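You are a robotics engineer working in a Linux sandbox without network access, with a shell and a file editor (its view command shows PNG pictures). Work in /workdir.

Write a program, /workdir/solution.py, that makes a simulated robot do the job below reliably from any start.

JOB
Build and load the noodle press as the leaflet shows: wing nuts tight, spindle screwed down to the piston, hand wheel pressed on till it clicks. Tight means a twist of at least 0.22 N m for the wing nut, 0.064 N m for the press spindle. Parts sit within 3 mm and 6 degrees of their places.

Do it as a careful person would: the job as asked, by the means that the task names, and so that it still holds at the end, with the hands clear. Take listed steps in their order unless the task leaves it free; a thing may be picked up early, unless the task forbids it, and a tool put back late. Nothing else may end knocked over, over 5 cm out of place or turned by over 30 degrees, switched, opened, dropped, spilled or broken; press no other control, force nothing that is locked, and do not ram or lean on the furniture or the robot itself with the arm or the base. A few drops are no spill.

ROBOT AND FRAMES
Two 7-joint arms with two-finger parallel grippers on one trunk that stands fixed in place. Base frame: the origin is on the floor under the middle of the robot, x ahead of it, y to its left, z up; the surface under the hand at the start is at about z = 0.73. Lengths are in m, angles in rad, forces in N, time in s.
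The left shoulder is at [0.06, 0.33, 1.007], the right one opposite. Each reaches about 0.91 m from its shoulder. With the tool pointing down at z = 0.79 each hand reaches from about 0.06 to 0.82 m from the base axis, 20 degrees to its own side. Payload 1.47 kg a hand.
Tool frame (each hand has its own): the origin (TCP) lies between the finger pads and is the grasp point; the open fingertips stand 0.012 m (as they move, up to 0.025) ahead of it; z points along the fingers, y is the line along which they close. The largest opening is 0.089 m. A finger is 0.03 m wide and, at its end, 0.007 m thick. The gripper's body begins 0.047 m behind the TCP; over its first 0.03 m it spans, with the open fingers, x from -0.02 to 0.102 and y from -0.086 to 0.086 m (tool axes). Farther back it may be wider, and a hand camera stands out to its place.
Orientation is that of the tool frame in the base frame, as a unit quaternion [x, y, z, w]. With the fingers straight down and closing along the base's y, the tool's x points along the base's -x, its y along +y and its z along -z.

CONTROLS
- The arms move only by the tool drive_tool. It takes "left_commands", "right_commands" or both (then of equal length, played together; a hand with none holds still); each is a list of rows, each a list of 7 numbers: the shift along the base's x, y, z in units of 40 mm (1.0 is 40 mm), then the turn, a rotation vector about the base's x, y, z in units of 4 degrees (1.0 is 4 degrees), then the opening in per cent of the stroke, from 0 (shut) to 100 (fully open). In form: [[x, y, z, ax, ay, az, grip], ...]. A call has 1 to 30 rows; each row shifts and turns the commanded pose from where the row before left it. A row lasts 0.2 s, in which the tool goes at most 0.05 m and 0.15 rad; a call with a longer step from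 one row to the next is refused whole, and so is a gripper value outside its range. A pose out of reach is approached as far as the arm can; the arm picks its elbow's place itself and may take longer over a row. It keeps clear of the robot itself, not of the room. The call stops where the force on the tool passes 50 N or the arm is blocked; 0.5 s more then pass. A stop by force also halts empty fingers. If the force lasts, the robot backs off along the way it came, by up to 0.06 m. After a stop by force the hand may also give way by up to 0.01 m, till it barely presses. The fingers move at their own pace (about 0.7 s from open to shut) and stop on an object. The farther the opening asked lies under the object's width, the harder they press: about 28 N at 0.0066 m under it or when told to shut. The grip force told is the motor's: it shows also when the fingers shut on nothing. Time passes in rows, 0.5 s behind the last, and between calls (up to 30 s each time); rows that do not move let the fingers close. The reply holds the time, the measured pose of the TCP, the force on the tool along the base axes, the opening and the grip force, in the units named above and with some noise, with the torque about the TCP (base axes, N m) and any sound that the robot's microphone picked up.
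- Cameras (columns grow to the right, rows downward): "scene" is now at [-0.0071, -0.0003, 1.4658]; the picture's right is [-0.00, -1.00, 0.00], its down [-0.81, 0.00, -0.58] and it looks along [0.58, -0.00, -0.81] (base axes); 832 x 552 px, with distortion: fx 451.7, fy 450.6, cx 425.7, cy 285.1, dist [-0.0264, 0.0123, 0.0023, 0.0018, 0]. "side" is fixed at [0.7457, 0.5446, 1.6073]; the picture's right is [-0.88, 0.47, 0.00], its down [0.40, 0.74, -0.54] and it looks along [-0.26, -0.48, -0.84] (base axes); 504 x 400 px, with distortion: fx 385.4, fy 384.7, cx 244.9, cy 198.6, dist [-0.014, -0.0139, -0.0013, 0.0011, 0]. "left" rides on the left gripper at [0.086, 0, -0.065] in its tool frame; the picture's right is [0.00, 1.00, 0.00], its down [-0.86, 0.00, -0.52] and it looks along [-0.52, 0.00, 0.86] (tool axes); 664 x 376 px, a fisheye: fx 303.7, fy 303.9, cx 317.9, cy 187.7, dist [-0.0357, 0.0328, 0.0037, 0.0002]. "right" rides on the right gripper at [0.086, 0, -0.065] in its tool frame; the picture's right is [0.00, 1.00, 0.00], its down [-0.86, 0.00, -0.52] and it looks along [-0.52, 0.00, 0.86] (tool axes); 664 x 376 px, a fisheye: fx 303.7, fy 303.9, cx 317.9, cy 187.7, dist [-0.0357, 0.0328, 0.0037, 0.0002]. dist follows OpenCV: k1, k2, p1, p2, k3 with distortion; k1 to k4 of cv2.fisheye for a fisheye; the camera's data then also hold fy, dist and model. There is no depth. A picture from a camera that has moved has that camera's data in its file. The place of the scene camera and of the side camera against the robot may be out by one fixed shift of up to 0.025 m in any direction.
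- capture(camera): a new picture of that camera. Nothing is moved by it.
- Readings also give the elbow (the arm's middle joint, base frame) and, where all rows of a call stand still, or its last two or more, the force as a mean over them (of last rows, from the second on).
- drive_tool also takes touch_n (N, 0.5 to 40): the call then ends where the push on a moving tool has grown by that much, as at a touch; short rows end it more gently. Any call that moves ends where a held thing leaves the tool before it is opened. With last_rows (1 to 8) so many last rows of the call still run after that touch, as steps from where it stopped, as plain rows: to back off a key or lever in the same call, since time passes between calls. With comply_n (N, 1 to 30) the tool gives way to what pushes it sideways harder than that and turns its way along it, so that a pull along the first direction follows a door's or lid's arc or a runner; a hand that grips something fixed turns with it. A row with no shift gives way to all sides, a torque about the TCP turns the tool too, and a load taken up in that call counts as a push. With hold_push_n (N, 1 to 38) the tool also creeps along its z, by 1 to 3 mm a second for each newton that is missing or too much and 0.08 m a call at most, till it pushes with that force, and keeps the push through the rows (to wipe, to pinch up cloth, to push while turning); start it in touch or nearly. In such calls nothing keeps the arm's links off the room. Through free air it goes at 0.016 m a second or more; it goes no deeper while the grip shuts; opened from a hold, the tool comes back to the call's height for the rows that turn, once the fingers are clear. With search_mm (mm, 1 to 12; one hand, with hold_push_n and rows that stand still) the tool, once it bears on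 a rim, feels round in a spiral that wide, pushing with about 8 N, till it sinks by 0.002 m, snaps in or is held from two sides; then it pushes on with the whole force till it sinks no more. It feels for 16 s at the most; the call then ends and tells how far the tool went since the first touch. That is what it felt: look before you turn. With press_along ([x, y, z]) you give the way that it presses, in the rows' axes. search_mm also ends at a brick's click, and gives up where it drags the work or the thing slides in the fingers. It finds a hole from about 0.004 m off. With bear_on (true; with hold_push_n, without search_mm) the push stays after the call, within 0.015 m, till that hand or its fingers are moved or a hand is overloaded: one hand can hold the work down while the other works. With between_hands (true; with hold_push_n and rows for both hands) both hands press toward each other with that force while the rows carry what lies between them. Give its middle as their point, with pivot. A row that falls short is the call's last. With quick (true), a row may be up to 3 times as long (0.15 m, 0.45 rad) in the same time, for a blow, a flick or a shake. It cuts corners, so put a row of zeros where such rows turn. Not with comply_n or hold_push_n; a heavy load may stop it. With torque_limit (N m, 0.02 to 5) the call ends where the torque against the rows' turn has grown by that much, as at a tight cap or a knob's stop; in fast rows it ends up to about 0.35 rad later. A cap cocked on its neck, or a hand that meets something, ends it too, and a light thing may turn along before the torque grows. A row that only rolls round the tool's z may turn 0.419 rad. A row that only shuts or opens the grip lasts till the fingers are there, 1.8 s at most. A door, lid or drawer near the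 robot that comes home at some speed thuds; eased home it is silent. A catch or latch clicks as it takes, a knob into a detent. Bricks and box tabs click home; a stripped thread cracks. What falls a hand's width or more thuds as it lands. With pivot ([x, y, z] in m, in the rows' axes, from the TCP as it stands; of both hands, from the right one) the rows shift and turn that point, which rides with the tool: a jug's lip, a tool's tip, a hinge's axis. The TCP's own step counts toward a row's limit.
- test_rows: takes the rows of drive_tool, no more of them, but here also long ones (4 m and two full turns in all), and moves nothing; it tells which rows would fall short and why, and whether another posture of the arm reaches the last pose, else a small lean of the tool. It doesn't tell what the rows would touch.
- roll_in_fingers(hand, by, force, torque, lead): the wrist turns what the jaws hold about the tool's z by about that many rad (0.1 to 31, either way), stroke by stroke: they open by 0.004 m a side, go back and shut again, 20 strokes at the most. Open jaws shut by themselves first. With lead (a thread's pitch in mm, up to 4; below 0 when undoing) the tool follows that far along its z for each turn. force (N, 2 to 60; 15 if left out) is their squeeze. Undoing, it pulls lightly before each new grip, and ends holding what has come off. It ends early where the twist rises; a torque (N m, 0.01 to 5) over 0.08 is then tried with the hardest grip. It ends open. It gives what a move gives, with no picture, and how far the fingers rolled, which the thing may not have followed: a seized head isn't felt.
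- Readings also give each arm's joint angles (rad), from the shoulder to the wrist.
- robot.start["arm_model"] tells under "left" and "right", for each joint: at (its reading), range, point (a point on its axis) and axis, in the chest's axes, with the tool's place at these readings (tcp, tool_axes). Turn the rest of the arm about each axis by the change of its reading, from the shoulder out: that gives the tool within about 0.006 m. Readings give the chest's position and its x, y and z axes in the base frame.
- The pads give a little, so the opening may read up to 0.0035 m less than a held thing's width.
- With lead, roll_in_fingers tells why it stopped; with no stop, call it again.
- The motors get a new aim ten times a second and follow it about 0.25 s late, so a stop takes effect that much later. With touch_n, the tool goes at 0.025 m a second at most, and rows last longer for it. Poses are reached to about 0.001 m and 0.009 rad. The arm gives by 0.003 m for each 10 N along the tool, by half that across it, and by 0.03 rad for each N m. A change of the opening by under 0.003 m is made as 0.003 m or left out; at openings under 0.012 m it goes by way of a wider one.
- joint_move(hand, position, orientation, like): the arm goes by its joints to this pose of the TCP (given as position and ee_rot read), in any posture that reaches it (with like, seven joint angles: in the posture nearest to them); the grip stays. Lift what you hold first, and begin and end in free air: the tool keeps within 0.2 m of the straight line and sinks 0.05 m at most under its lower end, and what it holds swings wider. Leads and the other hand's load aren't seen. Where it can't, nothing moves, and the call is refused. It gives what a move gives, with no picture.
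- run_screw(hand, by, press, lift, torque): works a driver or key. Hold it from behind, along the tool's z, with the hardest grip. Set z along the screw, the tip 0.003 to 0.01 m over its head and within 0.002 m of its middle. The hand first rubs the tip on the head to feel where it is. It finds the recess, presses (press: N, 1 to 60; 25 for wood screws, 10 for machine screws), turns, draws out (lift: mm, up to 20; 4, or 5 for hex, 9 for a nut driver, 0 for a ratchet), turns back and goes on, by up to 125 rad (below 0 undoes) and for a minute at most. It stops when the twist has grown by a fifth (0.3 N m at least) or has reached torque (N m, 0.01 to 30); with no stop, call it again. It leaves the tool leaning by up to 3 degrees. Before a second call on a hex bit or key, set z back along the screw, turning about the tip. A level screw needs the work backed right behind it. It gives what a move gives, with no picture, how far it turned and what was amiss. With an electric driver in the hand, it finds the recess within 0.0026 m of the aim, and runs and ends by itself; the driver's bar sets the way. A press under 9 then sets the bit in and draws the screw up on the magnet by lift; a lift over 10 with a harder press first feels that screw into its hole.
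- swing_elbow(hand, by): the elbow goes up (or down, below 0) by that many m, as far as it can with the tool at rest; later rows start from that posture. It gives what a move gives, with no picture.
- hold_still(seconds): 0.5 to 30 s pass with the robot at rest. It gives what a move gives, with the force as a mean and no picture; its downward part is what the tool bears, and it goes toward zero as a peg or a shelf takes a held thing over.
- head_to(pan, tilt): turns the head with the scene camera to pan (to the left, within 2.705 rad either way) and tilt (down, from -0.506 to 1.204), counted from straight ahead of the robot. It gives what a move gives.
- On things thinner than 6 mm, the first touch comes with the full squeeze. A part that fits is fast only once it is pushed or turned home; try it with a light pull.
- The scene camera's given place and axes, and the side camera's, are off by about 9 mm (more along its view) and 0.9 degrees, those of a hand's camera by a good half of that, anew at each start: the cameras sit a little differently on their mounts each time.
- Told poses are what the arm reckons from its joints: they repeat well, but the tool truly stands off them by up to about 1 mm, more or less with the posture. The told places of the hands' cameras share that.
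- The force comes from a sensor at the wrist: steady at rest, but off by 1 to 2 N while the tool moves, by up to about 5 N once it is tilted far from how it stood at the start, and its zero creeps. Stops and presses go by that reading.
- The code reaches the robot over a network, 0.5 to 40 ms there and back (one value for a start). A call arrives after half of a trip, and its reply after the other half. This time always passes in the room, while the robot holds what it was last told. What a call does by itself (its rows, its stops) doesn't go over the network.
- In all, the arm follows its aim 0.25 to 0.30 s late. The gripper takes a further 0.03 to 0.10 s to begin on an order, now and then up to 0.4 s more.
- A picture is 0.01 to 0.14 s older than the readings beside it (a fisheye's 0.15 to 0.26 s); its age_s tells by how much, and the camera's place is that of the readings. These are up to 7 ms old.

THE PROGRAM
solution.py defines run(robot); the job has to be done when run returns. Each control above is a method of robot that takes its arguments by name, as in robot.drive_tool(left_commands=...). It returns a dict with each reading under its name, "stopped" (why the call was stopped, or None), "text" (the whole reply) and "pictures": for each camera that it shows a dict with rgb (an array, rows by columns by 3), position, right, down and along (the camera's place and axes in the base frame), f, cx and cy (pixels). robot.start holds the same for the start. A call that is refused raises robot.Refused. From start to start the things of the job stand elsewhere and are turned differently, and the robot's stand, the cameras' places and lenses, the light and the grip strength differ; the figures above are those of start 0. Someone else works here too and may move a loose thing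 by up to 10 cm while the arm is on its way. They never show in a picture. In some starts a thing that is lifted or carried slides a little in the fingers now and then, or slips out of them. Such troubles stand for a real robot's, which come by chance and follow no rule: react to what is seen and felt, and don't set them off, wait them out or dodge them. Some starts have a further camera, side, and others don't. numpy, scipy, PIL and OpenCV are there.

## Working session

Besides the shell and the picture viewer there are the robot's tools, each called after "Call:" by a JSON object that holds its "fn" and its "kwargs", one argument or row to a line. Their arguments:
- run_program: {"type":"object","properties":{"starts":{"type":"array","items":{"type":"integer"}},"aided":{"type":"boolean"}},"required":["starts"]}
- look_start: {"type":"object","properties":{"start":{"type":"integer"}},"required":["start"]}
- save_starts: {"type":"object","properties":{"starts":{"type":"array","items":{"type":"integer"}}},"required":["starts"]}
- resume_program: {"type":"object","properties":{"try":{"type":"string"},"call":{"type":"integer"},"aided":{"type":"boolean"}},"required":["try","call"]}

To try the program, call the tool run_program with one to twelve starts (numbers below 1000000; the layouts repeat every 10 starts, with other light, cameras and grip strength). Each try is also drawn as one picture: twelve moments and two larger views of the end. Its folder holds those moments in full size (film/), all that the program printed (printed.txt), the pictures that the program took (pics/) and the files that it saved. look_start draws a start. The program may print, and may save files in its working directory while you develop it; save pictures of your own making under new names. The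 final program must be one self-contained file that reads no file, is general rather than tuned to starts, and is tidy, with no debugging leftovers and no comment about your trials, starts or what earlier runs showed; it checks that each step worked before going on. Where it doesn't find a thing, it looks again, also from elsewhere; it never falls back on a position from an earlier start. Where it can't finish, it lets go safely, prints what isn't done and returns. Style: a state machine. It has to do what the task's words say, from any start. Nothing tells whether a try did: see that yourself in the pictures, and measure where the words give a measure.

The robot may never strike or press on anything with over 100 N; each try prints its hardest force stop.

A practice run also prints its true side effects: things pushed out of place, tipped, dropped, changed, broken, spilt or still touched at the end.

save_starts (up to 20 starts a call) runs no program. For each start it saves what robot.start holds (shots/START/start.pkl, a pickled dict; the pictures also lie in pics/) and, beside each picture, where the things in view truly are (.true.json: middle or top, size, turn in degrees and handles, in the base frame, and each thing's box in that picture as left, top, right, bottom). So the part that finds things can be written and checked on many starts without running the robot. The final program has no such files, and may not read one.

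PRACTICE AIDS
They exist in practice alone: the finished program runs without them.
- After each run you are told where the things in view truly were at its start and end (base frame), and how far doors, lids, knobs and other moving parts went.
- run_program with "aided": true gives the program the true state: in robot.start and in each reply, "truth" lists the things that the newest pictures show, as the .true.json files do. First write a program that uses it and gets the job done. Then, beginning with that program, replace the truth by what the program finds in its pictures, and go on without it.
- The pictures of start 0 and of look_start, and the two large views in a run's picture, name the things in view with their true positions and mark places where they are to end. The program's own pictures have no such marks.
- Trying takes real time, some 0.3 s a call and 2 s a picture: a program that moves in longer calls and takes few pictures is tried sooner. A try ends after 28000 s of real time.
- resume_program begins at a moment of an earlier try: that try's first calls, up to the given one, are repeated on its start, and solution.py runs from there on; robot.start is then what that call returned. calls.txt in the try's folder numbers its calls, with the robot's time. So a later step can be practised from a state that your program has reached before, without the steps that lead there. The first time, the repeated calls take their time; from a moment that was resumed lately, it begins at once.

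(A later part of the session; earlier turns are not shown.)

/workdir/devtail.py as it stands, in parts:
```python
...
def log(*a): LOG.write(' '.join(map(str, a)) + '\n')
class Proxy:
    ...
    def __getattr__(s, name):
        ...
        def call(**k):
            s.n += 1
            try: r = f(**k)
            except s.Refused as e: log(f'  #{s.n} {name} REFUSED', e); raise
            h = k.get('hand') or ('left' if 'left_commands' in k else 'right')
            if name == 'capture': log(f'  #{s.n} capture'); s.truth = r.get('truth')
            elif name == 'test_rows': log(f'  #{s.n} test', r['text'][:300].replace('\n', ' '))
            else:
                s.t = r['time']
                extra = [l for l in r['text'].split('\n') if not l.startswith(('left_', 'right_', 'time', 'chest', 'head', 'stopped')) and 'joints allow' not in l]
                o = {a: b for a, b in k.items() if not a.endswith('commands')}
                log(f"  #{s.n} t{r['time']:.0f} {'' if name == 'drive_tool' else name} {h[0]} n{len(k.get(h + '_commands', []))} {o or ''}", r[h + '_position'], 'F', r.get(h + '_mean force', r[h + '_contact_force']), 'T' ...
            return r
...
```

```bash
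cd /workdir; for s in 60 61 62 63 64 65 66 67 68 69; do echo == $s; grep -a ^PRINT runs/029_start$s/log.txt | cut -c1-200; done
```

```text
== 60
== 61
PRINT barrel: stopped in row 8 (left hand): the held thing left the tool; the commanded pose is now the measured one
PRINT long pillar: stopped in row 7 (left hand): the held thing left the tool; the commanded pose is now the measured one
PRINT long pillar: the part does not go into its seat
PRINT bridge: the part does not go into its seat
== 62
PRINT copper die: the part is no longer where it was
PRINT sieve: stopped in row 8 (left hand): the held thing left the tool; the commanded pose is now the measured one
== 63
PRINT short pillar: the part does not go into its seat
PRINT barrel: the part is no longer where it was
== 64
PRINT spindle: the hand met something on its way to the part
== 65
PRINT black die: stopped in row 4 (right hand): the held thing left the tool; the commanded pose is now the measured one
PRINT brass die: stopped in row 5 (right hand): the held thing left the tool; the commanded pose is now the measured one
PRINT brass die: the part is no longer where it was
PRINT dough: the part has left the fingers
PRINT dough: stopped in row 8 (left hand): the held thing left the tool; the commanded pose is now the measured one
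PRINT bridge: stopped in row 5 (left hand): the held thing left the tool; the commanded pose is now the measured one
PRINT spindle: stopped in row 6 (left hand): the held thing left the tool; the commanded pose is now the measured one
== 66
PRINT bowl: the hand met something on its way to the part
PRINT piston: stopped in row 12 (left hand): the held thing left the tool; the commanded pose is now the measured one
PRINT bridge: stopped in row 4 (right hand): the held thing left the tool; the commanded pose is now the measured one
== 67
PRINT yoke: the hand met something on its way to the part
PRINT wing nut: stopped in row 5 (right hand): the held thing left the tool; the commanded pose is now the measured one
== 68
PRINT short pillar: the part does not go into its seat
PRINT short pillar: stopped in row 21 (left hand): the held thing left the tool; the commanded pose is now the measured one
PRINT short pillar: the hand met something on its way to the part
PRINT short pillar: the hand met something on its way to the part
PRINT bridge: stopped in row 18 (right hand): the held thing left the tool; the commanded pose is now the measured one
PRINT wing nut: stopped in row 5 (right hand): the held thing left the tool; the commanded pose is now the measured one
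PRINT Not done: wing nut, spindle, wheel
== 69
```

```bash
cd /workdir && grep -a -n 'passed its limit\|50 N' runs/029_start66/log.txt | cut -c1-300; grep -a -n -B14 -A6 'passed its limit' runs/029_start66/log.txt | cut -c1-250 | head -60
```

```text
595:  #358 t764  l n14 {'hold_push_n': 3.5, 'press_along': [-0.0, -0.0, -1.0]} [0.6751, 0.0533, 0.7866] F [-0.3, 0.5, 0.5] T [-0.01, -0.06, 0.0] w 0.0 22.4 q [16 53 12 -9 43] stopped in row 10 (left hand): the force on the tool passed its limit  stops so far: 1, the hardest at 50 N
596:  #359 t766  l n10  [0.6916, 0.0608, 0.8383] F [-0.35, 0.23, -0.15] T [-0.03, -0.04, 0.0] w 0.0 22.5 q [16 52 12 -8 41]  stops so far: 1, the hardest at 50 N
598:  #360 t773  l n30  [0.6096, 0.0157, 0.9799] F [-0.39, 0.27, -0.05] T [-0.02, -0.06, 0.0] w 0.0888 0.1 q [   3   41   44  -27 -108]  stops so far: 1, the hardest at 50 N
599:  #361 t773  l n1  [0.6095, 0.0157, 0.9799] F [-0.34, 0.25, -0.08] T [-0.03, -0.04, 0.0] w 0.0888 0.0 q [   3   41   44  -27 -108]  stops so far: 1, the hardest at 50 N
601:  #363 t777  l n14  [0.6432, -0.0097, 0.98] F [-0.4, 0.31, -0.01] T [-0.04, -0.06, 0.0] w 0.0888 0.1 q [ 18  52  32 -24 -63]  stops so far: 1, the hardest at 50 N
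603:  #365 t780  l n15  [0.6586, 0.0136, 0.9796] F [-0.4, 0.18, 0.0] T [-0.03, -0.08, 0.0] w 0.0888 0.1 q [ 18  51  24 -18 -17]  stops so far: 1, the hardest at 50 N
605:  #367 t784  l n15  [0.6759, 0.0512, 0.9796] F [-0.53, 0.21, 0.01] T [-0.03, -0.08, 0.01] w 0.0888 0.0 q [ 18  50  16 -12  27]  stops so far: 1, the hardest at 50 N
607:  #369 t788  l n14  [0.6857, 0.0774, 0.9801] F [-0.32, 0.09, -0.01] T [0.0, -0.05, 0.01] w 0.0888 0.0 q [19 49  8 -6 73]  stops so far: 1, the hardest at 50 N
609:  #371 t791  l n14  [0.6452, 0.0891, 0.9799] F [-0.32, 0.24, -0.06] T [-0.05, -0.05, 0.0] w 0.0888 0.1 q [ 20  34   4  -2 122]  stops so far: 1, the hardest at 50 N
617:  #373 t804  l n3  [0.6452, 0.0891, 0.98] F [-0.31, 0.23, -0.04] T [-0.02, -0.05, 0.01] w 0.0451 0.0 q [ 20  34   4  -2 122]  stops so far: 1, the hardest at 50 N
618:  #374 t810  l n30  [0.6757, 0.1028, 0.8711] F [0.1, 0.5, 0.3] T [-0.03, 0.01, 0.0] w 0.0451 0.0 q [-22  52  45   8 -50]  stops so far: 1, the hardest at 50 N
619:  #375 t813  l n10  [0.6805, 0.1051, 0.8162] F [-0.12, 0.69, -0.04] T [-0.07, -0.03, 0.05] w 0.0451 0.0 q [-25  62  49   6 -76]  stops so far: 1, the hardest at 50 N
624:  #377 t814  l n5  [0.6772, 0.0873, 0.7984] F [-0.24, 0.56, 0.34] T [-0.01, -0.02, 0.03] w 0.0451 0.0 q [-23  64  48   5 -76]  stops so far: 1, the hardest at 50 N
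625:  #378 t817  l n11 {'touch_n': 3.5} [0.6738, 0.0548, 0.7676] F [-0.3, 0.6, 0.2] T [-0.04, -0.02, 0.04] w 0.0451 0.1 q [-19  67  47   5 -75]  stops so far: 1, the hardest at 50 N
626:  #379 t818  l n4  [0.6737, 0.0548, 0.7678] F [-0.23, 0.54, 0.09] T [-0.05, -0.02, 0.03] w 0.0451 0.1 q [-19  67  47   5 -75]  stops so far: 1, the hardest at 50 N
629:  #381 t820  l n4  [0.6736, 0.0557, 0.7651] F [-0.34, 0.58, 0.12] T [-0.01, -0.02, 0.05] w 0.0451 0.0 q [-20  69  48   5 -78]  stops so far: 1, the hardest at 50 N
630:  #382 t821  l n3  [0.6737, 0.0557, 0.7652] F [-0.26, 0.66, 0.25] T [-0.05, -0.02, 0.05] w 0.0329 27.9 q [-20  69  48   5 -78]  stops so far: 1, the hardest at 50 N
634:  #384 t823  l n8  [0.6736, 0.0555, 0.7998] F [-0.17, 0.74, -0.03] T [-0.07, 0.0, 0.02] w 0.0329 27.8 q [-21  66  50   6 -77]  stops so far: 1, the hardest at 50 N
635:  #385 t830  l n30  [0.605, -0.0183, 0.9605] F [-0.3, 0.6, 0.0] T [-0.04, -0.02, 0.04] w 0.0329 28.0 q [-2 34 29 33 82]  stops so far: 1, the hardest at 50 N
636:  #386 t832  l n5  [0.6051, -0.018, 0.9347] F [-0.05, 0.62, -0.22] T [-0.06, 0.0, 0.04] w 0.0329 26.8 q [-2 36 29 33 80]  stops so far: 1, the hardest at 50 N
638:  #388 t834  l n8  [0.5916, 0.0083, 0.9187] F [-0.23, 0.6, -0.14] T [-0.02, -0.01, 0.03] w 0.0329 27.7 q [-6 33 29 36 75]  stops so far: 1, the hardest at 50 N
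646:  #390 t836  l n5  [0.592, 0.0074, 0.8941] F [-0.05, 0.58, -0.22] T [-0.04, 0.0, 0.01] w 0.0329 27.6 q [-2 34 27 32 77]  stops so far: 1, the hardest at 50 N
647:  #391 t838  l n10 {'touch_n': 3.5} [0.5923, 0.0072, 0.8895] F [-0.6, 0.7, 0.8] T [-0.05, -0.04, 0.06] w 0.0329 27.5 q [-2 34 27 32 77] stopped in row 9 (left hand): the force on the tool changed by as much stops so far: 1, the hardest at 50 N
648:  #392 t839  l n4  [0.5913, 0.0072, 0.8934] F [-0.08, 0.43, -0.1] T [-0.04, 0.01, 0.01] w 0.0329 27.8 q [-2 34 27 32 78]  stops so far: 1, the hardest at 50 N
649:  #393 t841  l n9 {'touch_n': 3.5} [0.5915, 0.007, 0.8895] F [-0.1, 0.4, 0.6] T [-0.05, 0.02, 0.01] w 0.0329 28.0 q [-2 34 27 32 77] stopped in row 8 (left hand): the force on the tool changed by as much stops so far: 1, the hardest at 50 N
650:  #394 t843  l n4  [0.5914, 0.0062, 0.8937] F [-0.15, 0.52, 0.04] T [-0.03, -0.01, 0.03] w 0.0329 27.1 q [-2 34 27 32 77]  stops so far: 1, the hardest at 50 N
651:  #395 t845  l n9 {'touch_n': 3.5} [0.5909, 0.0063, 0.8855] F [-0.2, 0.0, 0.3] T [-0.03, -0.01, 0.02] w 0.0329 27.6 q [-2 34 27 32 76]  stops so far: 1, the hardest at 50 N
654:  #396 t846  l n3  [0.5908, 0.0062, 0.8855] F [-0.13, 0.4, 0.21] T [-0.03, -0.01, 0.03] w 0.0425 0.0 q [-2 34 27 32 76]  stops so far: 1, the hardest at 50 N
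655:  #397 t849  l n10  [0.599, 0.0379, 0.9233] F [-0.2, 0.41, -0.05] T [-0.02, -0.01, 0.02] w 0.0425 0.0 q [-5 31 26 32 77]  stops so far: 1, the hardest at 50 N
659:  #399 t853  l n16  [0.613, 0.027, 0.9805] F [-0.21, 0.26, 0.02] T [0.0, 0.0, 0.0] w 0.0888 0.1 q [18 34 16 -9 90]  stops so far: 1, the hardest at 50 N
662:  #401 t857  l n17  [0.6341, -0.0257, 0.9802] F [-0.27, 0.38, 0.23] T [-0.03, -0.02, 0.0] w 0.0888 0.1 q [ 22  50  24 -18  25]  stops so far: 1, the hardest at 50 N
669:  #403 t866  l n3  [0.6341, -0.0257, 0.9801] F [-0.25, 0.38, 0.15] T [-0.06, -0.03, 0.0] w 0.0468 0.1 q [ 22  50  24 -18  25]  stops so far: 1, the hardest at 50 N
670:  #404 t870  l n17  [0.3614, 0.1213, 0.8609] F [-0.54, 0.14, 0.01] T [-0.03, -0.04, 0.0] w 0.0468 0.1 q [  1 -12  34   9  -2]  stops so far: 1, the hardest at 50 N
674:  #406 t872  l n5  [0.361, 0.1205, 0.8365] F [-0.17, 0.13, -0.17] T [-0.03, -0.03, 0.0] w 0.0468 0.1 q [ 1 -8 34  7  0]  stops so far: 1, the hardest at 50 N
675:  #407 t874  l n11 {'touch_n': 3.5} [0.3616, 0.1211, 0.7916] F [-0.3, 0.0, 0.2] T [0.01, -0.03, -0.01] w 0.0468 0.1 q [ 0  1 35  0  5]  stops so far: 1, the hardest at 50 N
676:  #408 t876  l n4  [0.3617, 0.121, 0.7917] F [-0.21, 0.09, 0.22] T [-0.03, -0.01, -0.01] w 0.0468 0.0 q [ 0  1 35  0  5]  stops so far: 1, the hardest at 50 N
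679:  #410 t877  l n3  [0.3616, 0.121, 0.7916] F [-0.21, 0.1, 0.21] T [-0.02, -0.01, 0.0] w 0.0245 27.7 q [ 0  1 35  0  5]  stops so far: 1, the hardest at 50 N
683:  #412 t879  l n8  [0.3611, 0.1201, 0.826] F [-0.31, 0.11, -0.1] T [-0.01, -0.02, 0.0] w 0.0245 27.5 q [ 1 -6 35  6  0]  stops so far: 1, the hardest at 50 N
684:  #413 t883  l n15  [0.5594, 0.0958, 1.0157] F [-0.58, 0.33, -0.01] T [-0.04, -0.08, 0.0] w 0.0245 28.0 q [ 0 16 30 -8  2]  stops so far: 1, the hardest at 50 N
686:  #415 t885  l n8  [0.5853, 0.0813, 1.0005] F [-0.08, 0.1, -0.28] T [-0.01, -0.06, 0.0] w 0.0245 27.7 q [  3  23  29 -11   4]  stops so far: 1, the hardest at 50 N
693:  #417 t887  l n5  [0.5853, 0.0814, 0.9773] F [-0.2, 0.03, -0.19] T [0.0, -0.02, 0.0] w 0.0245 27.7 q [  1  25  31 -13   5]  stops so far: 1, the hardest at 50 N
694:  #418 t893  l n30 {'touch_n': 3.5} [0.5863, 0.0807, 0.9475] F [-0.2, 0.1, -0.3] T [0.0, -0.03, 0.01] w 0.0245 28.1 q [  1  27  31 -14   5]  stops so far: 1, the hardest at 50 N
695:  #419 t894  l n2 {'touch_n': 3.5} [0.5861, 0.0809, 0.9463] F [-0.1, 0.2, -0.3] T [-0.02, -0.01, 0.0] w 0.0245 27.8 q [  1  27  31 -14   5]  stops so far: 1, the hardest at 50 N
696:  #420 t899  l n20 {'touch_n': 6.0} [0.5857, 0.0812, 0.8735] F [-0.3, 0.5, -0.2] T [-0.07, -0.04, 0.01] w 0.0245 28.2 q [  2  30  29 -16   7]  stops so far: 1, the hardest at 50 N
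697:  #421 t901  l n9 {'touch_n': 5.0} [0.5862, 0.0811, 0.8714] F [-0.5, 0.1, 0.8] T [0.0, -0.05, 0.0] w 0.0245 27.8 q [  2  31  29 -16   7] stopped in row 8 (left hand): the force on the tool changed by as much stops so far: 1, the hardest at 50 N
700:  #422 t902  l n3  [0.5862, 0.0811, 0.8714] F [-0.49, 0.01, 0.27] T [0.01, -0.07, 0.0] w 0.0331 0.0 q [  2  31  29 -16   7]  stops so far: 1, the hardest at 50 N
701:  #423 t905  l n10  [0.5864, 0.0805, 0.921] F [-0.4, 0.03, -0.01] T [0.02, -0.04, 0.0] w 0.0331 0.0 q [  2  28  30 -14   6]  stops so far: 1, the hardest at 50 N
709:  #425 t909  l n3  [0.5864, 0.0805, 0.921] F [-0.35, 0.01, -0.07] T [0.01, -0.05, 0.0] w 0.0331 0.0 q [  2  28  30 -14   6]  stops so far: 1, the hardest at 50 N
710:  #426 t914  l n19  [0.7796, 0.2619, 0.8578] F [-0.15, 0.1, -0.35] T [-0.05, -0.03, -0.02] w 0.0463 0.0 q [ -6  47  17 -18  15]  stops so far: 1, the hardest at 50 N
714:  #428 t915  l n5  [0.7866, 0.2616, 0.8336] F [-0.21, -0.05, -0.29] T [0.02, -0.07, -0.01] w 0.0463 0.1 q [ -5  51  16 -19  15]  stops so far: 1, the hardest at 50 N
715:  #429 t918  l n10 {'touch_n': 3.5} [0.7975, 0.2617, 0.7901] F [-0.2, -0.1, -0.2] T [0.02, -0.03, -0.01] w 0.0463 0.0 q [ -4  57  15 -19  15]  stops so far: 1, the hardest at 50 N
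716:  #430 t919  l n4  [0.7976, 0.2617, 0.7903] F [-0.28, -0.02, -0.26] T [-0.01, -0.05, -0.02] w 0.0463 0.0 q [ -4  57  15 -19  15]  stops so far: 1, the hardest at 50 N
719:  #432 t920  l n4  [0.7988, 0.2619, 0.7905] F [-0.3, 0.0, -0.3] T [0.0, -0.05, -0.01] w 0.0463 0.0 q [ -4  58  15 -19  15]  stops so far: 1, the hardest at 50 N
720:  #433 t922  l n3  [0.7987, 0.2619, 0.7905] F [-0.33, 0.02, -0.32] T [0.03, -0.04, -0.01] w 0.0247 27.7 q [ -4  58  15 -19  15]  stops so far: 1, the hardest at 50 N
724:  #435 t924  l n8  [0.7992, 0.2622, 0.8255] F [-0.36, 0.17, -0.64] T [-0.04, -0.05, -0.02] w 0.0247 28.0 q [ -4  55  16 -18  14]  stops so far: 1, the hardest at 50 N
725:  #436 t929  l n20  [0.5795, -0.0736, 1.0146] F [-0.29, 0.07, -0.36] T [-0.03, -0.02, 0.0] w 0.024 28.0 q [  5  34  43 -15 -28]  stops so far: 1, the hardest at 50 N
727:  #438 t931  l n8  [0.5875, -0.1023, 0.9996] F [0.08, 0.01, -0.42] T [-0.02, -0.01, -0.01] w 0.024 27.8 q [ 11  39  41 -18 -26]  stops so far: 1, the hardest at 50 N
734:  #440 t932  l n5  [0.588, -0.1015, 0.9735] F [-0.19, 0.17, -0.4] T [-0.04, -0.04, 0.01] w 0.024 27.9 q [ 10  39  40 -18 -26]  stops so far: 1, the hardest at 50 N
735:  #441 t939  l n30 {'touch_n': 3.5} [0.5875, -0.1022, 0.9439] F [0.4, -1.7, -0.1] T [-0.14, -0.07, 0.0] w 0.024 28.1 q [ 10  40  40 -19 -26]  stops so far: 1, the hardest at 50 N
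736:  #442 t940  l n2 {'touch_n': 3.5} [0.5875, -0.1022, 0.9428] F [-0.4, -0.7, 0.2] T [-0.05, -0.05, 0.0] w 0.024 27.2 q [ 10  41  40 -19 -26]  stops so far: 1, the hardest at 50 N
737:  #443 t945  l n20 {'touch_n': 6.0} [0.5876, -0.1022, 0.8706] F [-0.4, -2.8, 0.7] T [-0.08, -0.03, -0.01] w 0.024 27.8 q [  9  45  39 -23 -24]  stops so far: 1, the hardest at 50 N
738:  #444 t947  l n9 {'touch_n': 5.0} [0.5876, -0.1024, 0.8663] F [-1.2, -1.6, 4.7] T [0.0, 0.04, 0.0] w 0.024 28.2 q [  9  45  38 -23 -24]  stops so far: 1, the hardest at 50 N
741:  #445 t949  l n3  [0.5876, -0.1024, 0.8663] F [-0.3, -0.06, 0.03] T [-0.02, -0.02, 0.01] w 0.0341 0.0 q [  9  45  38 -23 -24]  stops so far: 1, the hardest at 50 N
742:  #446 t952  l n10  [0.5841, -0.0895, 0.9119] F [-0.27, 0.15, -0.09] T [-0.01, -0.01, -0.01] w 0.0341 0.1 q [  6  40  41 -20 -26]  stops so far: 1, the hardest at 50 N
750:  #448 t960  l n28  [0.3004, 0.5009, 1.0997] F [-0.34, 0.11, -0.35] T [0.02, -0.05, 0.0] w 0.0341 0.0 q [-51 -36  10   6 -13]  stops so far: 1, the hardest at 50 N
751:  #449 t961  r n3  [0.3001, -0.499, 1.0991] F [-0.62, -0.32, -0.5] T [0.07, -0.09, 0.0] w 0.0319 0.0 q [-24 -36  -8  -4   0]  stops so far: 1, the hardest at 50 N
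752:  #450 t967  r n29  [0.7419, -0.019, 0.8362] F [-0.33, 0.05, -0.77] T [0.05, -0.08, 0.0] w 0.054 0.1 q [ 19  52  12 -29  43]  stops so far: 1, the hardest at 50 N
756:  #452 t969  r n5  [0.7517, -0.0208, 0.8136] F [-0.61, 0.0, -0.76] T [0.03, -0.13, -0.01] w 0.054 0.0 q [ 19  56  12 -29  43]  stops so far: 1, the hardest at 50 N
757:  #453 t972  r n11 {'touch_n': 3.5} [0.7689, -0.0205, 0.772] F [-0.6, 0.0, -1.2] T [0.01, -0.14, -0.01] w 0.054 0.1 q [ 20  64  10 -28  41]  stops so far: 1, the hardest at 50 N
758:  #454 t973  r n4  [0.7689, -0.0205, 0.772] F [-0.56, -0.02, -1.14] T [0.01, -0.14, -0.01] w 0.054 0.1 q [ 20  64  10 -28  41]  stops so far: 1, the hardest at 50 N
761:  #456 t975  r n3  [0.7688, -0.0204, 0.772] F [-0.79, 0.1, -0.83] T [-0.07, -0.13, -0.03] w 0.0319 28.4 q [ 20  64  10 -28  41]  stops so far: 1, the hardest at 50 N
765:  #458 t976  r n8  [0.7694, -0.0207, 0.7973] F [-0.4, 0.1, -0.3] T [0.01, -0.07, -0.01] w 0.0 14.6 q [ 20  62  11 -28  41] stopped in row 4 (right hand): the held thing left the tool; the comma stops so far: 1, the hardest at 50 N
769:  #459 t977  r n3  [0.7694, -0.0207, 0.7973] F [-0.63, 0.07, -0.5] T [0.01, -0.12, -0.01] w 0.0 13.9 q [ 20  62  11 -28  41]  stops so far: 1, the hardest at 50 N
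770:  #460 t979  r n3  [0.7694, -0.0207, 0.7973] F [-0.54, 0.07, -0.46] T [0.0, -0.11, -0.01] w 0.054 0.1 q [ 20  62  11 -28  41]  stops so far: 1, the hardest at 50 N
771:  #461 t981  r n7  [0.7504, -0.0207, 0.8432] F [-0.9, -0.3, -0.8] T [0.05, -0.17, 0.01] w 0.054 0.0 q [ 19  53  12 -27  41]  stops so far: 1, the hardest at 50 N
772:  #462 t982 swing_elbow r n0 {'hand': 'right', 'by': 0.4} [0.7506, -0.0206, 0.8432] F [-1.0, -0.2, -0.8] T [0.04, -0.18, 0.0] w 0.054 0.0 q [ 19  53  12 -27  41]  right hand out of reach, approached as far as the arm can: row 1 stops so far: 1, the hardest at 50 N
774:  #463 t987  r n25  [0.6912, -0.0874, 0.9797] F [-0.73, -0.14, -0.56] T [-0.01, -0.07, 0.0] w 0.0888 0.0 q [ 21  49   0   0 122]  stops so far: 1, the hardest at 50 N
776:  #465 t991  r n14  [0.6904, -0.0919, 0.979] F [-0.56, -0.51, -0.54] T [0.11, -0.09, -0.01] w 0.0888 0.1 q [18 48  7 -6 73]  stops so far: 1, the hardest at 50 N
778:  #467 t994  r n14  [0.6798, -0.0689, 0.9795] F [-0.54, -0.16, -0.5] T [0.04, -0.09, 0.0] w 0.0888 0.0 q [ 17  48  14 -11  28]  stops so far: 1, the hardest at 50 N
780:  #469 t998  r n15  [0.6647, -0.0362, 0.9793] F [-0.92, -0.19, -0.47] T [0.07, -0.14, -0.01] w 0.0888 0.1 q [ 17  49  21 -16 -18]  stops so far: 1, the hardest at 50 N
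782:  #471 t1001  r n14  [0.6548, -0.0138, 0.9791] F [-0.63, -0.48, -0.68] T [0.08, -0.09, -0.02] w 0.0888 0.2 q [ 17  50  28 -21 -64]  stops so far: 1, the hardest at 50 N
784:  #473 t1004  r n14  [0.6583, -0.017, 0.9796] F [-0.5, -0.42, -0.39] T [0.06, -0.07, -0.01] w 0.0888 0.0 q [  13   53   38  -29 -112]  stops so far: 1, the hardest at 50 N
791:  #475 t1006  r n3  [0.6583, -0.017, 0.9796] F [-0.46, -0.41, -0.44] T [0.07, -0.07, -0.01] w 0.054 0.0 q [  13   53   38  -29 -112]  stops so far: 1, the hardest at 50 N
792:  #476 t1013  r n30  [0.7448, -0.0215, 0.8355] F [-0.24, -0.08, -0.78] T [0.01, -0.08, -0.01] w 0.054 0.1 q [ 21  51   8 -24  40]  stops so far: 1, the hardest at 50 N
793:  #477 t1014  r n1  [0.7448, -0.0215, 0.8358] F [-0.39, 0.0, -0.49] T [0.04, -0.08, 0.0] w 0.054 0.0 q [ 21  51   8 -24  40]  stops so far: 1, the hardest at 50 N
797:  #479 t1015  r n5  [0.7547, -0.0217, 0.8129] F [-0.39, -0.1, -0.72] T [0.05, -0.13, 0.01] w 0.054 0.0 q [ 21  56   7 -24  39]  stops so far: 1, the hardest at 50 N
< truncated lines 87-308 >
...ps so far: 1, the hardest at 50 N
1170:  #739 t1520  r n27 {'touch_n': 3.5} [0.5715, -0.0143, 0.9657] F [0.4, -0.4, -0.8] T [-0.04, -0.13, -0.04] w 0.0276 28.0 q [-70 -35 102  28  19] stopped in row 7 (right hand): the force on the tool changed by as muc stops so far: 1, the hardest at 50 N
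1171:  #740 t1521  r n4  [0.5709, -0.0147, 0.9689] F [-0.17, 0.03, -1.79] T [0.01, -0.06, -0.02] w 0.0276 27.8 q [-70 -35 101  28  19]  stops so far: 1, the hardest at 50 N
1172:  #741 t1525  r n26 {'touch_n': 3.5} [0.5708, -0.0148, 0.951] F [2.5, 1.5, -2.7] T [-0.12, -0.06, 0.01] w 0.0276 27.9 q [-72 -35 104  29  18] stopped in row 19 (right hand): the force on the tool changed by as mu stops so far: 1, the hardest at 50 N
1175:  #742 t1527  r n3  [0.571, -0.0147, 0.952] F [0.31, 0.47, -1.11] T [0.0, -0.08, -0.04] w 0.0367 0.1 q [-72 -35 104  29  18]  stops so far: 1, the hardest at 50 N
1176:  #743 t1529  r n10  [0.5386, -0.016, 0.9907] F [-0.11, 0.11, -0.76] T [0.01, -0.06, -0.02] w 0.0367 0.0 q [-57 -35  90  27  20]  stops so far: 1, the hardest at 50 N
1183:  #745 t1534  r n23  [0.3002, -0.501, 1.1012] F [-0.28, -0.48, -0.49] T [0.07, 0.0, -0.01] w 0.0367 0.0 q [-45 -35   6   4 -10]  stops so far: 1, the hardest at 50 N
1184:  #746 t1536  r n3  [0.3002, -0.501, 1.1012] F [-0.02, -0.35, -0.62] T [0.07, 0.02, -0.01] w 0.0367 0.0 q [-45 -35   6   4 -10]  stops so far: 1, the hardest at 50 N
1185:  #747 t1541  r n24  [0.5862, -0.0165, 1.0296] F [0.46, -0.17, -0.55] T [0.06, 0.03, -0.01] w 0.0497 0.0 q [  3  35  44 -23  12]  stops so far: 1, the hardest at 50 N
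1189:  #749 t1543  r n5  [0.5877, -0.0153, 1.0012] F [0.34, -0.45, -0.92] T [0.09, 0.07, -0.01] w 0.0497 0.1 q [  3  37  43 -23  11]  stops so far: 1, the hardest at 50 N
1190:  #750 t1546  r n10 {'touch_n': 3.5} [0.5871, -0.0152, 0.9564] F [-0.2, -0.6, -0.5] T [0.1, -0.03, -0.02] w 0.0497 0.0 q [  2  37  43 -24  13]  stops so far: 1, the hardest at 50 N
1191:  #751 t1547  r n4  [0.587, -0.0151, 0.9565] F [-0.26, -0.53, -0.5] T [0.11, -0.04, -0.02] w 0.0497 0.1 q [  2  37  43 -24  13]  stops so far: 1, the hardest at 50 N
1194:  #753 t1548  r n3  [0.5865, -0.0145, 0.9565] F [-0.55, 0.5, -0.56] T [0.16, 0.07, -0.01] w 0.0281 28.2 q [  2  37  43 -24  13]  stops so far: 1, the hardest at 50 N
1195:  #754 t1550  r n4  [0.586, -0.0146, 0.9564] F [-0.34, 2.31, -0.43] T [0.3, 0.14, -0.02] w 0.0281 27.7 q [  1  36  43 -24  13]  stops so far: 1, the hardest at 50 N
1197:  #755 t1553  r n14 {'torque_limit': 0.09} [0.5865, -0.0138, 0.9556] F [-0.9, 3.5, -0.13] T [0.09, -0.22, -0.02] w 0.0281 28.1 q [ 15  30  22 -11 141]  stops so far: 1, the hardest at 50 N
1198:  #756 t1555  r n3  [0.5865, -0.0138, 0.9556] F [-0.11, -0.18, -0.71] T [0.08, 0.03, -0.01] w 0.0439 0.0 q [ 15  30  21 -11 141]  stops so far: 1, the hardest at 50 N
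1199:  #757 t1559  r n15  [0.5867, -0.0152, 0.9459] F [-0.1, -0.35, -0.32] T [0.09, 0.05, -0.02] w 0.0439 0.0 q [ -11   47   66  -42 -112]  stops so far: 1, the hardest at 50 N
1200:  #758 t1560  r n3  [0.5866, -0.0143, 0.9461] F [1.28, 1.64, -0.66] T [0.15, 0.01, -0.02] w 0.0276 27.9 q [ -11   47   65  -42 -112]  stops so far: 1, the hardest at 50 N
1201:  #759 t1566  r n25 {'torque_limit': 0.09} [0.5865, -0.014, 0.9446] F [-0.5, 2.57, 1.01] T [0.05, -0.22, -0.02] w 0.0276 28.1 q [ 17  30  19  -9 141]  stops so far: 1, the hardest at 50 N
1202:  #760 t1568  r n3  [0.5866, -0.015, 0.9435] F [-0.25, 0.04, -0.21] T [0.1, -0.02, -0.01] w 0.0437 0.0 q [ 15  31  21 -11 141]  stops so far: 1, the hardest at 50 N
1203:  #761 t1571  r n15  [0.586, -0.0156, 0.9455] F [0.28, -0.46, -0.49] T [0.05, 0.05, -0.01] w 0.0437 0.0 q [ -12   47   66  -42 -112]  stops so far: 1, the hardest at 50 N
1204:  #762 t1573  r n3  [0.5862, -0.0143, 0.9454] F [1.27, 1.76, -0.41] T [0.13, -0.01, -0.01] w 0.0276 27.8 q [ -11   47   66  -42 -112]  stops so far: 1, the hardest at 50 N
1205:  #763 t1578  r n25 {'torque_limit': 0.09} [0.5863, -0.0143, 0.944] F [-0.11, 2.43, 1.62] T [0.09, -0.04, -0.02] w 0.0276 27.7 q [ 16  31  20 -10 141]  stops so far: 1, the hardest at 50 N
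1206:  #764 t1580  r n3  [0.5862, -0.015, 0.9426] F [-0.11, 0.19, -0.04] T [0.07, -0.01, -0.02] w 0.0437 0.1 q [ 16  31  20 -10 141]  stops so far: 1, the hardest at 50 N
1207:  #765 t1583  r n15  [0.5866, -0.015, 0.9441] F [0.2, -0.16, -0.09] T [0.07, 0.04, -0.02] w 0.0437 0.1 q [ -11   47   66  -43 -112]  stops so far: 1, the hardest at 50 N
1208:  #766 t1584  r n3  [0.5866, -0.0144, 0.944] F [0.82, 1.11, -0.4] T [0.13, 0.0, 0.0] w 0.0276 28.6 q [ -11   47   66  -43 -112]  stops so far: 1, the hardest at 50 N
1209:  #767 t1590  r n25 {'torque_limit': 0.09} [0.5865, -0.0138, 0.9426] F [-0.46, 2.82, 1.12] T [0.12, 0.02, -0.02] w 0.0276 28.3 q [ 16  31  20 -10 141]  stops so far: 1, the hardest at 50 N
1210:  #768 t1592  r n3  [0.5863, -0.0151, 0.9417] F [-0.01, 0.24, -0.1] T [0.07, 0.02, -0.02] w 0.0437 0.0 q [ 16  31  20 -10 141]  stops so far: 1, the hardest at 50 N
1211:  #769 t1595  r n15  [0.5867, -0.0151, 0.9432] F [-0.18, -0.45, -0.15] T [0.04, -0.01, -0.02] w 0.0437 0.0 q [ -11   47   65  -42 -112]  stops so far: 1, the hardest at 50 N
1212:  #770 t1596  r n3  [0.5867, -0.0143, 0.9434] F [0.75, 1.36, -0.3] T [0.1, 0.0, -0.01] w 0.0276 28.3 q [ -11   47   65  -42 -112]  stops so far: 1, the hardest at 50 N
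1213:  #771 t1602  r n25 {'torque_limit': 0.09} [0.5865, -0.014, 0.9418] F [-0.35, 3.46, 1.26] T [0.19, 0.02, -0.01] w 0.0276 28.0 q [ 16  31  20 -10 141]  stops so far: 1, the hardest at 50 N
1214:  #772 t1603  r n3  [0.5865, -0.0151, 0.9409] F [-0.21, 0.09, 0.04] T [0.08, -0.03, -0.02] w 0.0437 0.1 q [ 16  31  20 -10 141]  stops so far: 1, the hardest at 50 N
1215:  #773 t1607  r n15  [0.586, -0.0156, 0.942] F [-0.29, -0.34, -0.33] T [0.06, -0.04, -0.03] w 0.0437 0.1 q [ -12   47   66  -42 -112]  stops so far: 1, the hardest at 50 N
1216:  #774 t1608  r n3  [0.586, -0.0143, 0.9425] F [0.74, 1.9, -0.27] T [0.11, -0.07, -0.02] w 0.0276 28.4 q [ -12   47   66  -42 -112]  stops so far: 1, the hardest at 50 N
1217:  #775 t1613  r n25 {'torque_limit': 0.09} [0.5867, -0.0147, 0.9412] F [0.7, 2.1, 0.5] T [-0.02, 0.02, -0.13] w 0.0271 28.0 q [ 11  32  28 -15  98] stopped in row 21 (right hand): the torque grew by the amount asked; t stops so far: 1, the hardest at 50 N
1220:  #776 t1614  r n3  [0.5867, -0.0147, 0.9413] F [-0.18, 0.17, -0.22] T [0.03, -0.05, -0.02] w 0.0444 0.0 q [ 11  32  28 -15  98]  stops so far: 1, the hardest at 50 N
1221:  #777 t1615  r n1  [0.5867, -0.0147, 0.9412] F [-0.4, -0.13, -0.36] T [0.04, -0.05, -0.02] w 0.0444 0.0 q [ 11  32  28 -15  98]  stops so far: 1, the hardest at 50 N
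1222:  #778 t1616  r n1  [0.5867, -0.0147, 0.9412] F [-0.4, -0.1, -0.35] T [0.03, -0.04, -0.02] w 0.0444 0.1 q [ 11  32  28 -15  98]  stops so far: 1, the hardest at 50 N
1223:  #779 t1617  r n3  [0.5867, -0.0147, 0.9413] F [-0.24, -0.06, -0.32] T [0.02, -0.04, -0.01] w 0.0271 27.7 q [ 11  32  28 -15  98]  stops so far: 1, the hardest at 50 N
1224:  #780 t1619  r n3  [0.5867, -0.0147, 0.9412] F [-0.41, -0.16, -0.35] T [0.05, -0.06, -0.02] w 0.0444 0.0 q [ 11  32  28 -15  98]  stops so far: 1, the hardest at 50 N
1225:  #781 t1622  r n15  [0.5863, -0.0139, 0.9464] F [-0.02, -0.01, -0.2] T [0.02, 0.01, -0.02] w 0.0444 0.1 q [ -12   51   71  -47 -156]  stops so far: 1, the hardest at 50 N
1226:  #782 t1624  r n3  [0.5863, -0.0143, 0.9464] F [-0.19, 0.5, -0.29] T [0.06, 0.01, -0.02] w 0.0276 28.2 q [ -12   51   71  -47 -156]  stops so far: 1, the hardest at 50 N
1227:  #783 t1625  r n3  [0.5862, -0.0143, 0.9464] F [-0.27, 0.48, 0.07] T [0.08, 0.0, 0.1] w 0.0276 27.2 q [ -12   50   71  -47 -154]  stops so far: 1, the hardest at 50 N
1228:  #784 t1626  r n3  [0.5862, -0.0143, 0.9464] F [0.03, 0.04, -0.18] T [-0.02, 0.01, 0.07] w 0.0276 27.3 q [ -12   51   72  -48 -151]  stops so far: 1, the hardest at 50 N
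1229:  #785 t1627  r n3  [0.5862, -0.0142, 0.9464] F [-0.13, -0.1, -0.14] T [0.04, 0.0, 0.12] w 0.0276 27.9 q [ -12   51   71  -47 -149]  stops so far: 1, the hardest at 50 N
1230:  #786 t1628  r n3  [0.5862, -0.0142, 0.9464] F [0.28, -0.43, -0.13] T [0.1, 0.0, 0.32] w 0.0276 27.9 q [ -12   51   71  -47 -147]  stops so far: 1, the hardest at 50 N
1231:  #787 t1629  r n1  [0.5862, -0.0142, 0.9464] F [0.23, -0.41, -0.19] T [0.06, -0.01, 0.31] w 0.0276 28.1 q [ -12   51   71  -47 -147]  stops so far: 1, the hardest at 50 N
1232:  #788 t1630  r n1  [0.5862, -0.0142, 0.9464] F [0.19, -0.42, -0.21] T [0.07, -0.03, 0.3] w 0.0276 27.5 q [ -12   51   71  -47 -147]  stops so far: 1, the hardest at 50 N
1235:  #789 t1631  r n3  [0.5863, -0.0144, 0.9463] F [0.1, -0.42, -0.32] T [0.07, 0.01, -0.01] w 0.0437 0.1 q [ -12   51   71  -47 -146]  stops so far: 1, the hardest at 50 N
1236:  #790 t1634  r n10  [0.5862, -0.0143, 0.9964] F [-0.01, -0.34, -0.33] T [0.07, 0.02, -0.02] w 0.0437 0.0 q [ -10   48   71  -45 -148]  stops so far: 1, the hardest at 50 N
1244:  #792 t1641  r n30  [0.3508, -0.4112, 1.0797] F [-0.1, -0.3, -0.6] T [0.07, 0.01, -0.01] w 0.0437 0.1 q [-139   47  144  -25   -7]  stops so far: 1, the hardest at 50 N
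1245:  #793 t1645  r n17  [0.3003, -0.5001, 1.0992] F [0.15, -0.08, -0.18] T [0.04, 0.05, -0.02] w 0.0437 0.1 q [-152   51  143  -28   28]  stops so far: 1, the hardest at 50 N
1246:  #794 t1649 joint_move r n0 {'hand': 'right', 'position': [0.3, -0.5, 1.1], 'like': [-0.6162969373960713, -0.6, 0.0, 2.2, 0.0, 1.55, -0.09269816179777246], 'orientation': [0.9659258262890682, -0.2588190451025207, -1.5848095757158822e-17, 5.914589856893348e-17]} [0.3001, -0.4999, 1.1004] F [0.0
1247:  #795 t1650  r n3  [0.3003, -0.4999, 1.1002] F [-0.08, -0.2, -0.43] T [0.06, 0.01, -0.02] w 0.0437 0.1 q [-34 -35  -1   0  -5]  stops so far: 1, the hardest at 50 N
1248:  #796 t1655  r n20  [0.5227, -0.2958, 0.8228] F [0.16, -0.13, -0.29] T [0.02, 0.03, -0.02] w 0.0797 0.0 q [-15  12  19  -6   8]  stops so far: 1, the hardest at 50 N
1252:  #798 t1656  r n5  [0.5235, -0.2962, 0.7984] F [0.12, -0.04, -0.58] T [0.03, 0.01, -0.03] w 0.0797 0.2 q [-14  15  18  -8  10]  stops so far: 1, the hardest at 50 N
1253:  #799 t1659  r n10 {'touch_n': 3.5} [0.5241, -0.2959, 0.7537] F [0.2, 0.0, -0.3] T [0.01, 0.04, -0.02] w 0.0797 0.1 q [-12  22  16 -12  13]  stops so far: 1, the hardest at 50 N
1254:  #800 t1660  r n4  [0.524, -0.2959, 0.7537] F [0.24, -0.08, -0.23] T [0.03, 0.05, -0.02] w 0.0797 0.1 q [-12  22  16 -12  13]  stops so far: 1, the hardest at 50 N
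1257:  #802 t1662  r n3  [0.5239, -0.2959, 0.7536] F [0.22, -0.12, -0.17] T [0.04, 0.06, -0.03] w 0.0576 27.7 q [-12  22  16 -12  13]  stops so far: 1, the hardest at 50 N
1261:  #804 t1664  r n8  [0.5242, -0.2959, 0.7883] F [0.09, -0.06, -0.83] T [0.02, 0.03, -0.01] w 0.0576 27.2 q [-13  17  17  -9  11]  stops so far: 1, the hardest at 50 N
1262:  #805 t1668  r n18  [0.5602, -0.029, 1.013] F [0.0, -0.2, -1.03] T [0.07, 0.02, -0.01] w 0.0576 27.5 q [  6  25  34 -14   8]  stops so far: 1, the hardest at 50 N
1264:  #807 t1671  r n8  [0.5854, -0.0132, 0.9981] F [0.19, -0.11, -0.83] T [0.05, -0.01, -0.01] w 0.0576 27.4 q [  9  32  32 -17   9]  stops so far: 1, the hardest at 50 N
1272:  #809 t1672  r n5  [0.5855, -0.0154, 0.973] F [0.18, 0.17, -0.79] T [0.02, 0.02, -0.01] w 0.0576 28.0 q [  8  32  32 -17   9]  stops so far: 1, the hardest at 50 N
1273:  #810 t1676  r n16 {'touch_n': 8.0} [0.5856, -0.0147, 0.9605] F [0.2, -0.3, 2.0] T [0.03, 0.08, -0.01] w 0.0576 28.3 q [  8  32  32 -17   9]  stops so far: 1, the hardest at 50 N
1276:  #811 t1678  r n3  [0.5852, -0.0149, 0.9597] F [0.08, -0.14, 0.04] T [0.03, 0.01, -0.01] w 0.0665 0.0 q [  8  32  32 -17   9]  stops so far: 1, the hardest at 50 N
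1277:  #812 t1679  r n6  [0.586, -0.0151, 0.9894] F [-0.17, -0.22, -0.3] T [0.03, 0.02, -0.02] w 0.0665 0.0 q [  9  32  32 -17   8]  stops so far: 1, the hardest at 50 N
1278:  #813 t1681  r n3  [0.5859, -0.0151, 0.9894] F [-0.01, -0.15, -0.4] T [0.04, 0.02, -0.02] w 0.0 22.7 q [  9  32  32 -17   8]  stops so far: 1, the hardest at 50 N
1279:  #814 t1685  r n30 {'touch_n': 25} [0.5862, -0.015, 0.9743] F [-0.2, -0.2, 0.1] T [0.06, 0.0, -0.01] w 0.0 22.6 q [  9  32  31 -17   9] stopped in row 19 (right hand): the force on the tool changed by as mu heard: snap stops so far: 1, the hardest at 50 N
1280:  #815 t1688  r n8  [0.5863, -0.0154, 1.0123] F [-0.01, -0.15, -0.49] T [0.03, 0.01, -0.02] w 0.0 22.3 q [ 10  32  31 -16   8]  stops so far: 1, the hardest at 50 N
1281:  #816 t1689  r n3  [0.5863, -0.0154, 1.0123] F [0.02, -0.14, -0.56] T [0.04, 0.02, -0.01] w 0.0888 0.0 q [ 10  32  31 -16   8]  stops so far: 1, the hardest at 50 N
1288:  #818 t1695  r n24  [0.3002, -0.5, 1.0984] F [0.0, -0.41, -0.66] T [0.03, 0.03, -0.02] w 0.0888 0.1 q [-32 -35  -2  -1  -4]  stops so far: 1, the hardest at 50 N
581-  #352 capture
582-    fit piston 0.00 d [-4.97  3.04  0.  ] rot [0. 0. 0.] at [0.6281, 0.0624, 0.73]
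583-    fit piston 0.00 d [-8.21  4.94 -2.01] rot [0.37 7.31 0.08] at [0.6249, 0.0643, 0.728]
584-  found [('piston', '', [0.654, 0.04, 0.745], 91)] cpu 7.5
585-choose [11] piston #352
586-  PLAN piston D left cost 0.0 (0.0 0.0 0.0) w 0 lean -91/-22 tip [-19.   8.   8.] drop 0.0 | sw0 r41 s0.584 b0.94 | sw0 r38 s0.612 b0.97 cpu 5.3
587-approach [11] piston #352
588-  #353 t753  l n3  [0.6249, 0.1089, 0.98] F [-0.21, 0.13, -0.1] T [-0.01, -0.04, 0.0] w 0.0 22.8 q [ 21  27   0   0 121] 
589-  #354 t757  l n19  [0.654, 0.0437, 0.8611] F [-0.27, -0.02, -0.26] T [0.0, -0.05, 0.0] w 0.0 22.6 q [ 17  44  13 -10  46] 
590-  #355 capture
591-    fit piston 0.48 d [-1.42 -0.31 -2.49] rot [-2.34  0.01 -0.3 ] at [0.6526, 0.0516, 0.7431]
592-drag [11] piston #355
593-  #356 t759  l n8  [0.6525, 0.0451, 0.7882] F [-0.21, 0.36, 0.29] T [-0.05, -0.03, 0.0] w 0.0 22.1 q [16 48 13 -9 45] 
594-  #357 t761  l n16 {'touch_n': 2.5} [0.6529, 0.0449, 0.7869] F [-0.2, 0.0, 0.4] T [-0.01, 0.0, 0.0] w 0.0 22.8 q [16 49 13 -9 45] stopped in row 6 (left hand): the force on the tool changed by as much
595:  #358 t764  l n14 {'hold_push_n': 3.5, 'press_along': [-0.0, -0.0, -1.0]} [0.6751, 0.0533, 0.7866] F [-0.3, 0.5, 0.5] T [-0.01, -0.06, 0.0] w 0.0 22.4 q [16 53 12 -9 43] stopped in row 10 (left hand): the force on the tool passed its limit  stop
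596-  #359 t766  l n10  [0.6916, 0.0608, 0.8383] F [-0.35, 0.23, -0.15] T [-0.03, -0.04, 0.0] w 0.0 22.5 q [16 52 12 -8 41]  stops so far: 1, the hardest at 50 N
597-search [11] piston #359
598-  #360 t773  l n30  [0.6096, 0.0157, 0.9799] F [-0.39, 0.27, -0.05] T [-0.02, -0.06, 0.0] w 0.0888 0.1 q [   3   41   44  -27 -108]  stops so far: 1, the hardest at 50 N
599-  #361 t773  l n1  [0.6095, 0.0157, 0.9799] F [-0.34, 0.25, -0.08] T [-0.03, -0.04, 0.0] w 0.0888 0.0 q [   3   41   44  -27 -108]  stops so far: 1, the hardest at 50 N
600-  #362 capture
601-  #363 t777  l n14  [0.6432, -0.0097, 0.98] F [-0.4, 0.31, -0.01] T [-0.04, -0.06, 0.0] w 0.0888 0.1 q [ 18  52  32 -24 -63]  stops so far: 1, the hardest at 50 N
```

```bash
cd /workdir && sed -i "s/'chest', 'head', 'stopped'))/'chest', 'head', 'stopped', 'stops so far'))/" devtail.py && cat > sh.sh <<'E'
#!/bin/bash
# sh.sh RUNDIR PATTERN BEFORE AFTER [nth]
f=/workdir/runs/$1/log.txt; n=$(grep -a -n -- "$2" $f | sed -n "${5:-1}p" | cut -d: -f1)
sed -n "$((n-$3>0?n-$3:1)),$((n+$4))p" $f | sed 's/stops so far.*//; s/ T \[[^]]*\]//; s/ q \[[^]]*\]//; s/the force on the tool changed by as muc.*/TOUCH/; s/stopped in row/row/; s/ (\(left\|right\) hand)//' | cut -c1-${W:-200}
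E
chmod +x sh.sh; grep -a -n 'PRINT\|PLAN\|found' runs/029_start68/log.txt | tail -32 | cut -c1-230
```

```text
664:  PLAN piston F right cost 1.0 (0.3 0.2 0.5) w 0.033 lean -0/-0 tip [0. 0. 6.] drop 0.01 | sw0 r-1 s0.490 b0.80 | sw0 r6 s0.457 b0.90 cpu 1.4
704:  PLAN long pillar F right cost 1.1 (0.1 0.0 1.0) w 0.0246 lean -0/-0 tip [ 0.  0. 30.] drop 0.006 | sw0 r-11 s0.403 b0.74 | sw0 r-3 s0.498 b0.91 cpu 12.3
744:  PLAN long pillar F right cost 1.2 (0.1 0.1 1.0) w 0.0246 lean -0/-0 tip [ 0.  0. 30.] drop 0.006 | sw0 r-5 s0.546 b0.89 | sw0 r1 s0.423 b0.86 cpu 8.0
784:  PLAN bridge S right cost 2.2 (1.9 0.1 0.2) w 0.032 lean -0/15 tip [ 0.  7. 16.] drop 0.0 | sw15 r-18 s0.604 b0.81 | sw15 r-5 s0.456 b0.53 cpu 1.5
804:PRINT bridge: stopped in row 18 (right hand): the held thing left the tool; the commanded pose is now the measured one
827:  found [('bridge', '', [0.547, 0.04, 0.749], 6)] cpu 14.3
829:  PLAN bridge F left cost 1.1 (1.0 0.0 0.1) w 0.021 lean -0/-0 tip [-34.   0.   1.] drop 0.0 | sw6 r-32 s0.445 b0.70 | sw0 r-48 s0.567 b0.98 cpu 0.0
874:  PLAN wing nut F right cost 1.2 (1.2 0.0 0.0) w 0.018 lean -0/-0 tip [0. 0. 2.] drop 0.0 | sw0 r-3 s0.579 b0.91 | sw0 r-3 s0.513 b0.96 cpu 0.4
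991:  PLAN wing nut S right cost 2.1 (1.7 0.1 0.3) w 0.018 lean -15/-0 tip [7. 0. 5.] drop 0.0 | sw15 r-6 s0.613 b0.82 | sw15 r-98 s0.226 b0.59 cpu 0.1
1010:PRINT wing nut: stopped in row 5 (right hand): the held thing left the tool; the commanded pose is now the measured one
1031:  found [('wing nut', '', [0.789, -0.509, 0.737], 127)] cpu 7.0
1033:  PLAN wing nut D right cost 2.1 (2.1 0.0 0.0) w 0 lean 160/40 tip [ -4. -15.  -1.] drop 0.0 | sw20 r55 s0.604 b0.80 | sw20 r58 s0.619 b0.83 cpu 16.8
1059:  found [('wing nut', '', [0.79, -0.509, 0.738], 126)] cpu 0.6
1061:  PLAN wing nut D right cost 2.1 (2.1 0.0 0.0) w 0 lean 159/41 tip [ -4. -15.  -1.] drop 0.0 | sw20 r55 s0.604 b0.80 | sw20 r58 s0.619 b0.83 cpu 16.4
1088:  found [('wing nut', '', [0.79, -0.509, 0.738], 126)] cpu 0.6
1090:  PLAN wing nut D right cost 2.1 (2.1 0.0 0.0) w 0 lean 160/41 tip [ -4. -15.  -1.] drop 0.0 | sw20 r55 s0.604 b0.80 | sw20 r58 s0.619 b0.83 cpu 16.9
1117:  found [('wing nut', '', [0.79, -0.51, 0.737], 126)] cpu 0.6
1119:  PLAN wing nut D right cost 2.1 (2.1 0.0 0.0) w 0 lean 160/41 tip [ -4. -15.  -1.] drop 0.0 | sw20 r55 s0.605 b0.80 | sw20 r58 s0.620 b0.83 cpu 15.6
1146:  found [('wing nut', '', [0.79, -0.51, 0.738], 126)] cpu 0.6
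1148:  PLAN wing nut D right cost 2.1 (2.1 0.0 0.0) w 0 lean 160/41 tip [ -4. -15.  -1.] drop 0.0 | sw20 r55 s0.605 b0.80 | sw20 r58 s0.620 b0.83 cpu 14.5
1175:  found [('wing nut', '', [0.79, -0.51, 0.738], 126)] cpu 0.6
1177:  PLAN wing nut D right cost 2.1 (2.1 0.0 0.0) w 0 lean 159/41 tip [ -4. -15.  -1.] drop 0.0 | sw20 r55 s0.605 b0.80 | sw20 r58 s0.620 b0.83 cpu 18.0
1204:  found [('wing nut', '', [0.791, -0.51, 0.738], 126)] cpu 0.6
1206:  PLAN wing nut D right cost 2.1 (2.1 0.0 0.0) w 0 lean 161/41 tip [ -4. -15.  -1.] drop 0.0 | sw20 r55 s0.605 b0.80 | sw20 r58 s0.620 b0.83 cpu 16.9
1233:  found [('wing nut', '', [0.791, -0.51, 0.738], 126)] cpu 0.6
1235:  PLAN wing nut D right cost 2.1 (2.1 0.0 0.0) w 0 lean 161/42 tip [ -4. -15.  -1.] drop 0.0 | sw20 r55 s0.605 b0.80 | sw20 r58 s0.620 b0.83 cpu 17.2
1262:  found [('wing nut', '', [0.79, -0.511, 0.738], 122)] cpu 0.6
1264:  PLAN wing nut D right cost 2.1 (2.1 0.0 0.0) w 0 lean 162/47 tip [ -5. -15.  -1.] drop 0.0 | sw20 r55 s0.605 b0.80 | sw20 r58 s0.620 b0.83 cpu 17.4
1291:  found [('wing nut', '', [0.79, -0.511, 0.738], 124)] cpu 0.6
1293:  PLAN wing nut D right cost 2.1 (2.1 0.0 0.0) w 0 lean 161/44 tip [ -4. -15.  -1.] drop 0.0 | sw20 r55 s0.605 b0.80 | sw20 r58 s0.620 b0.83 cpu 16.7
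1320:  found [('wing nut', '', [0.79, -0.511, 0.738], 124)] cpu 0.6
1323:PRINT Not done: wing nut, spindle, wheel
```

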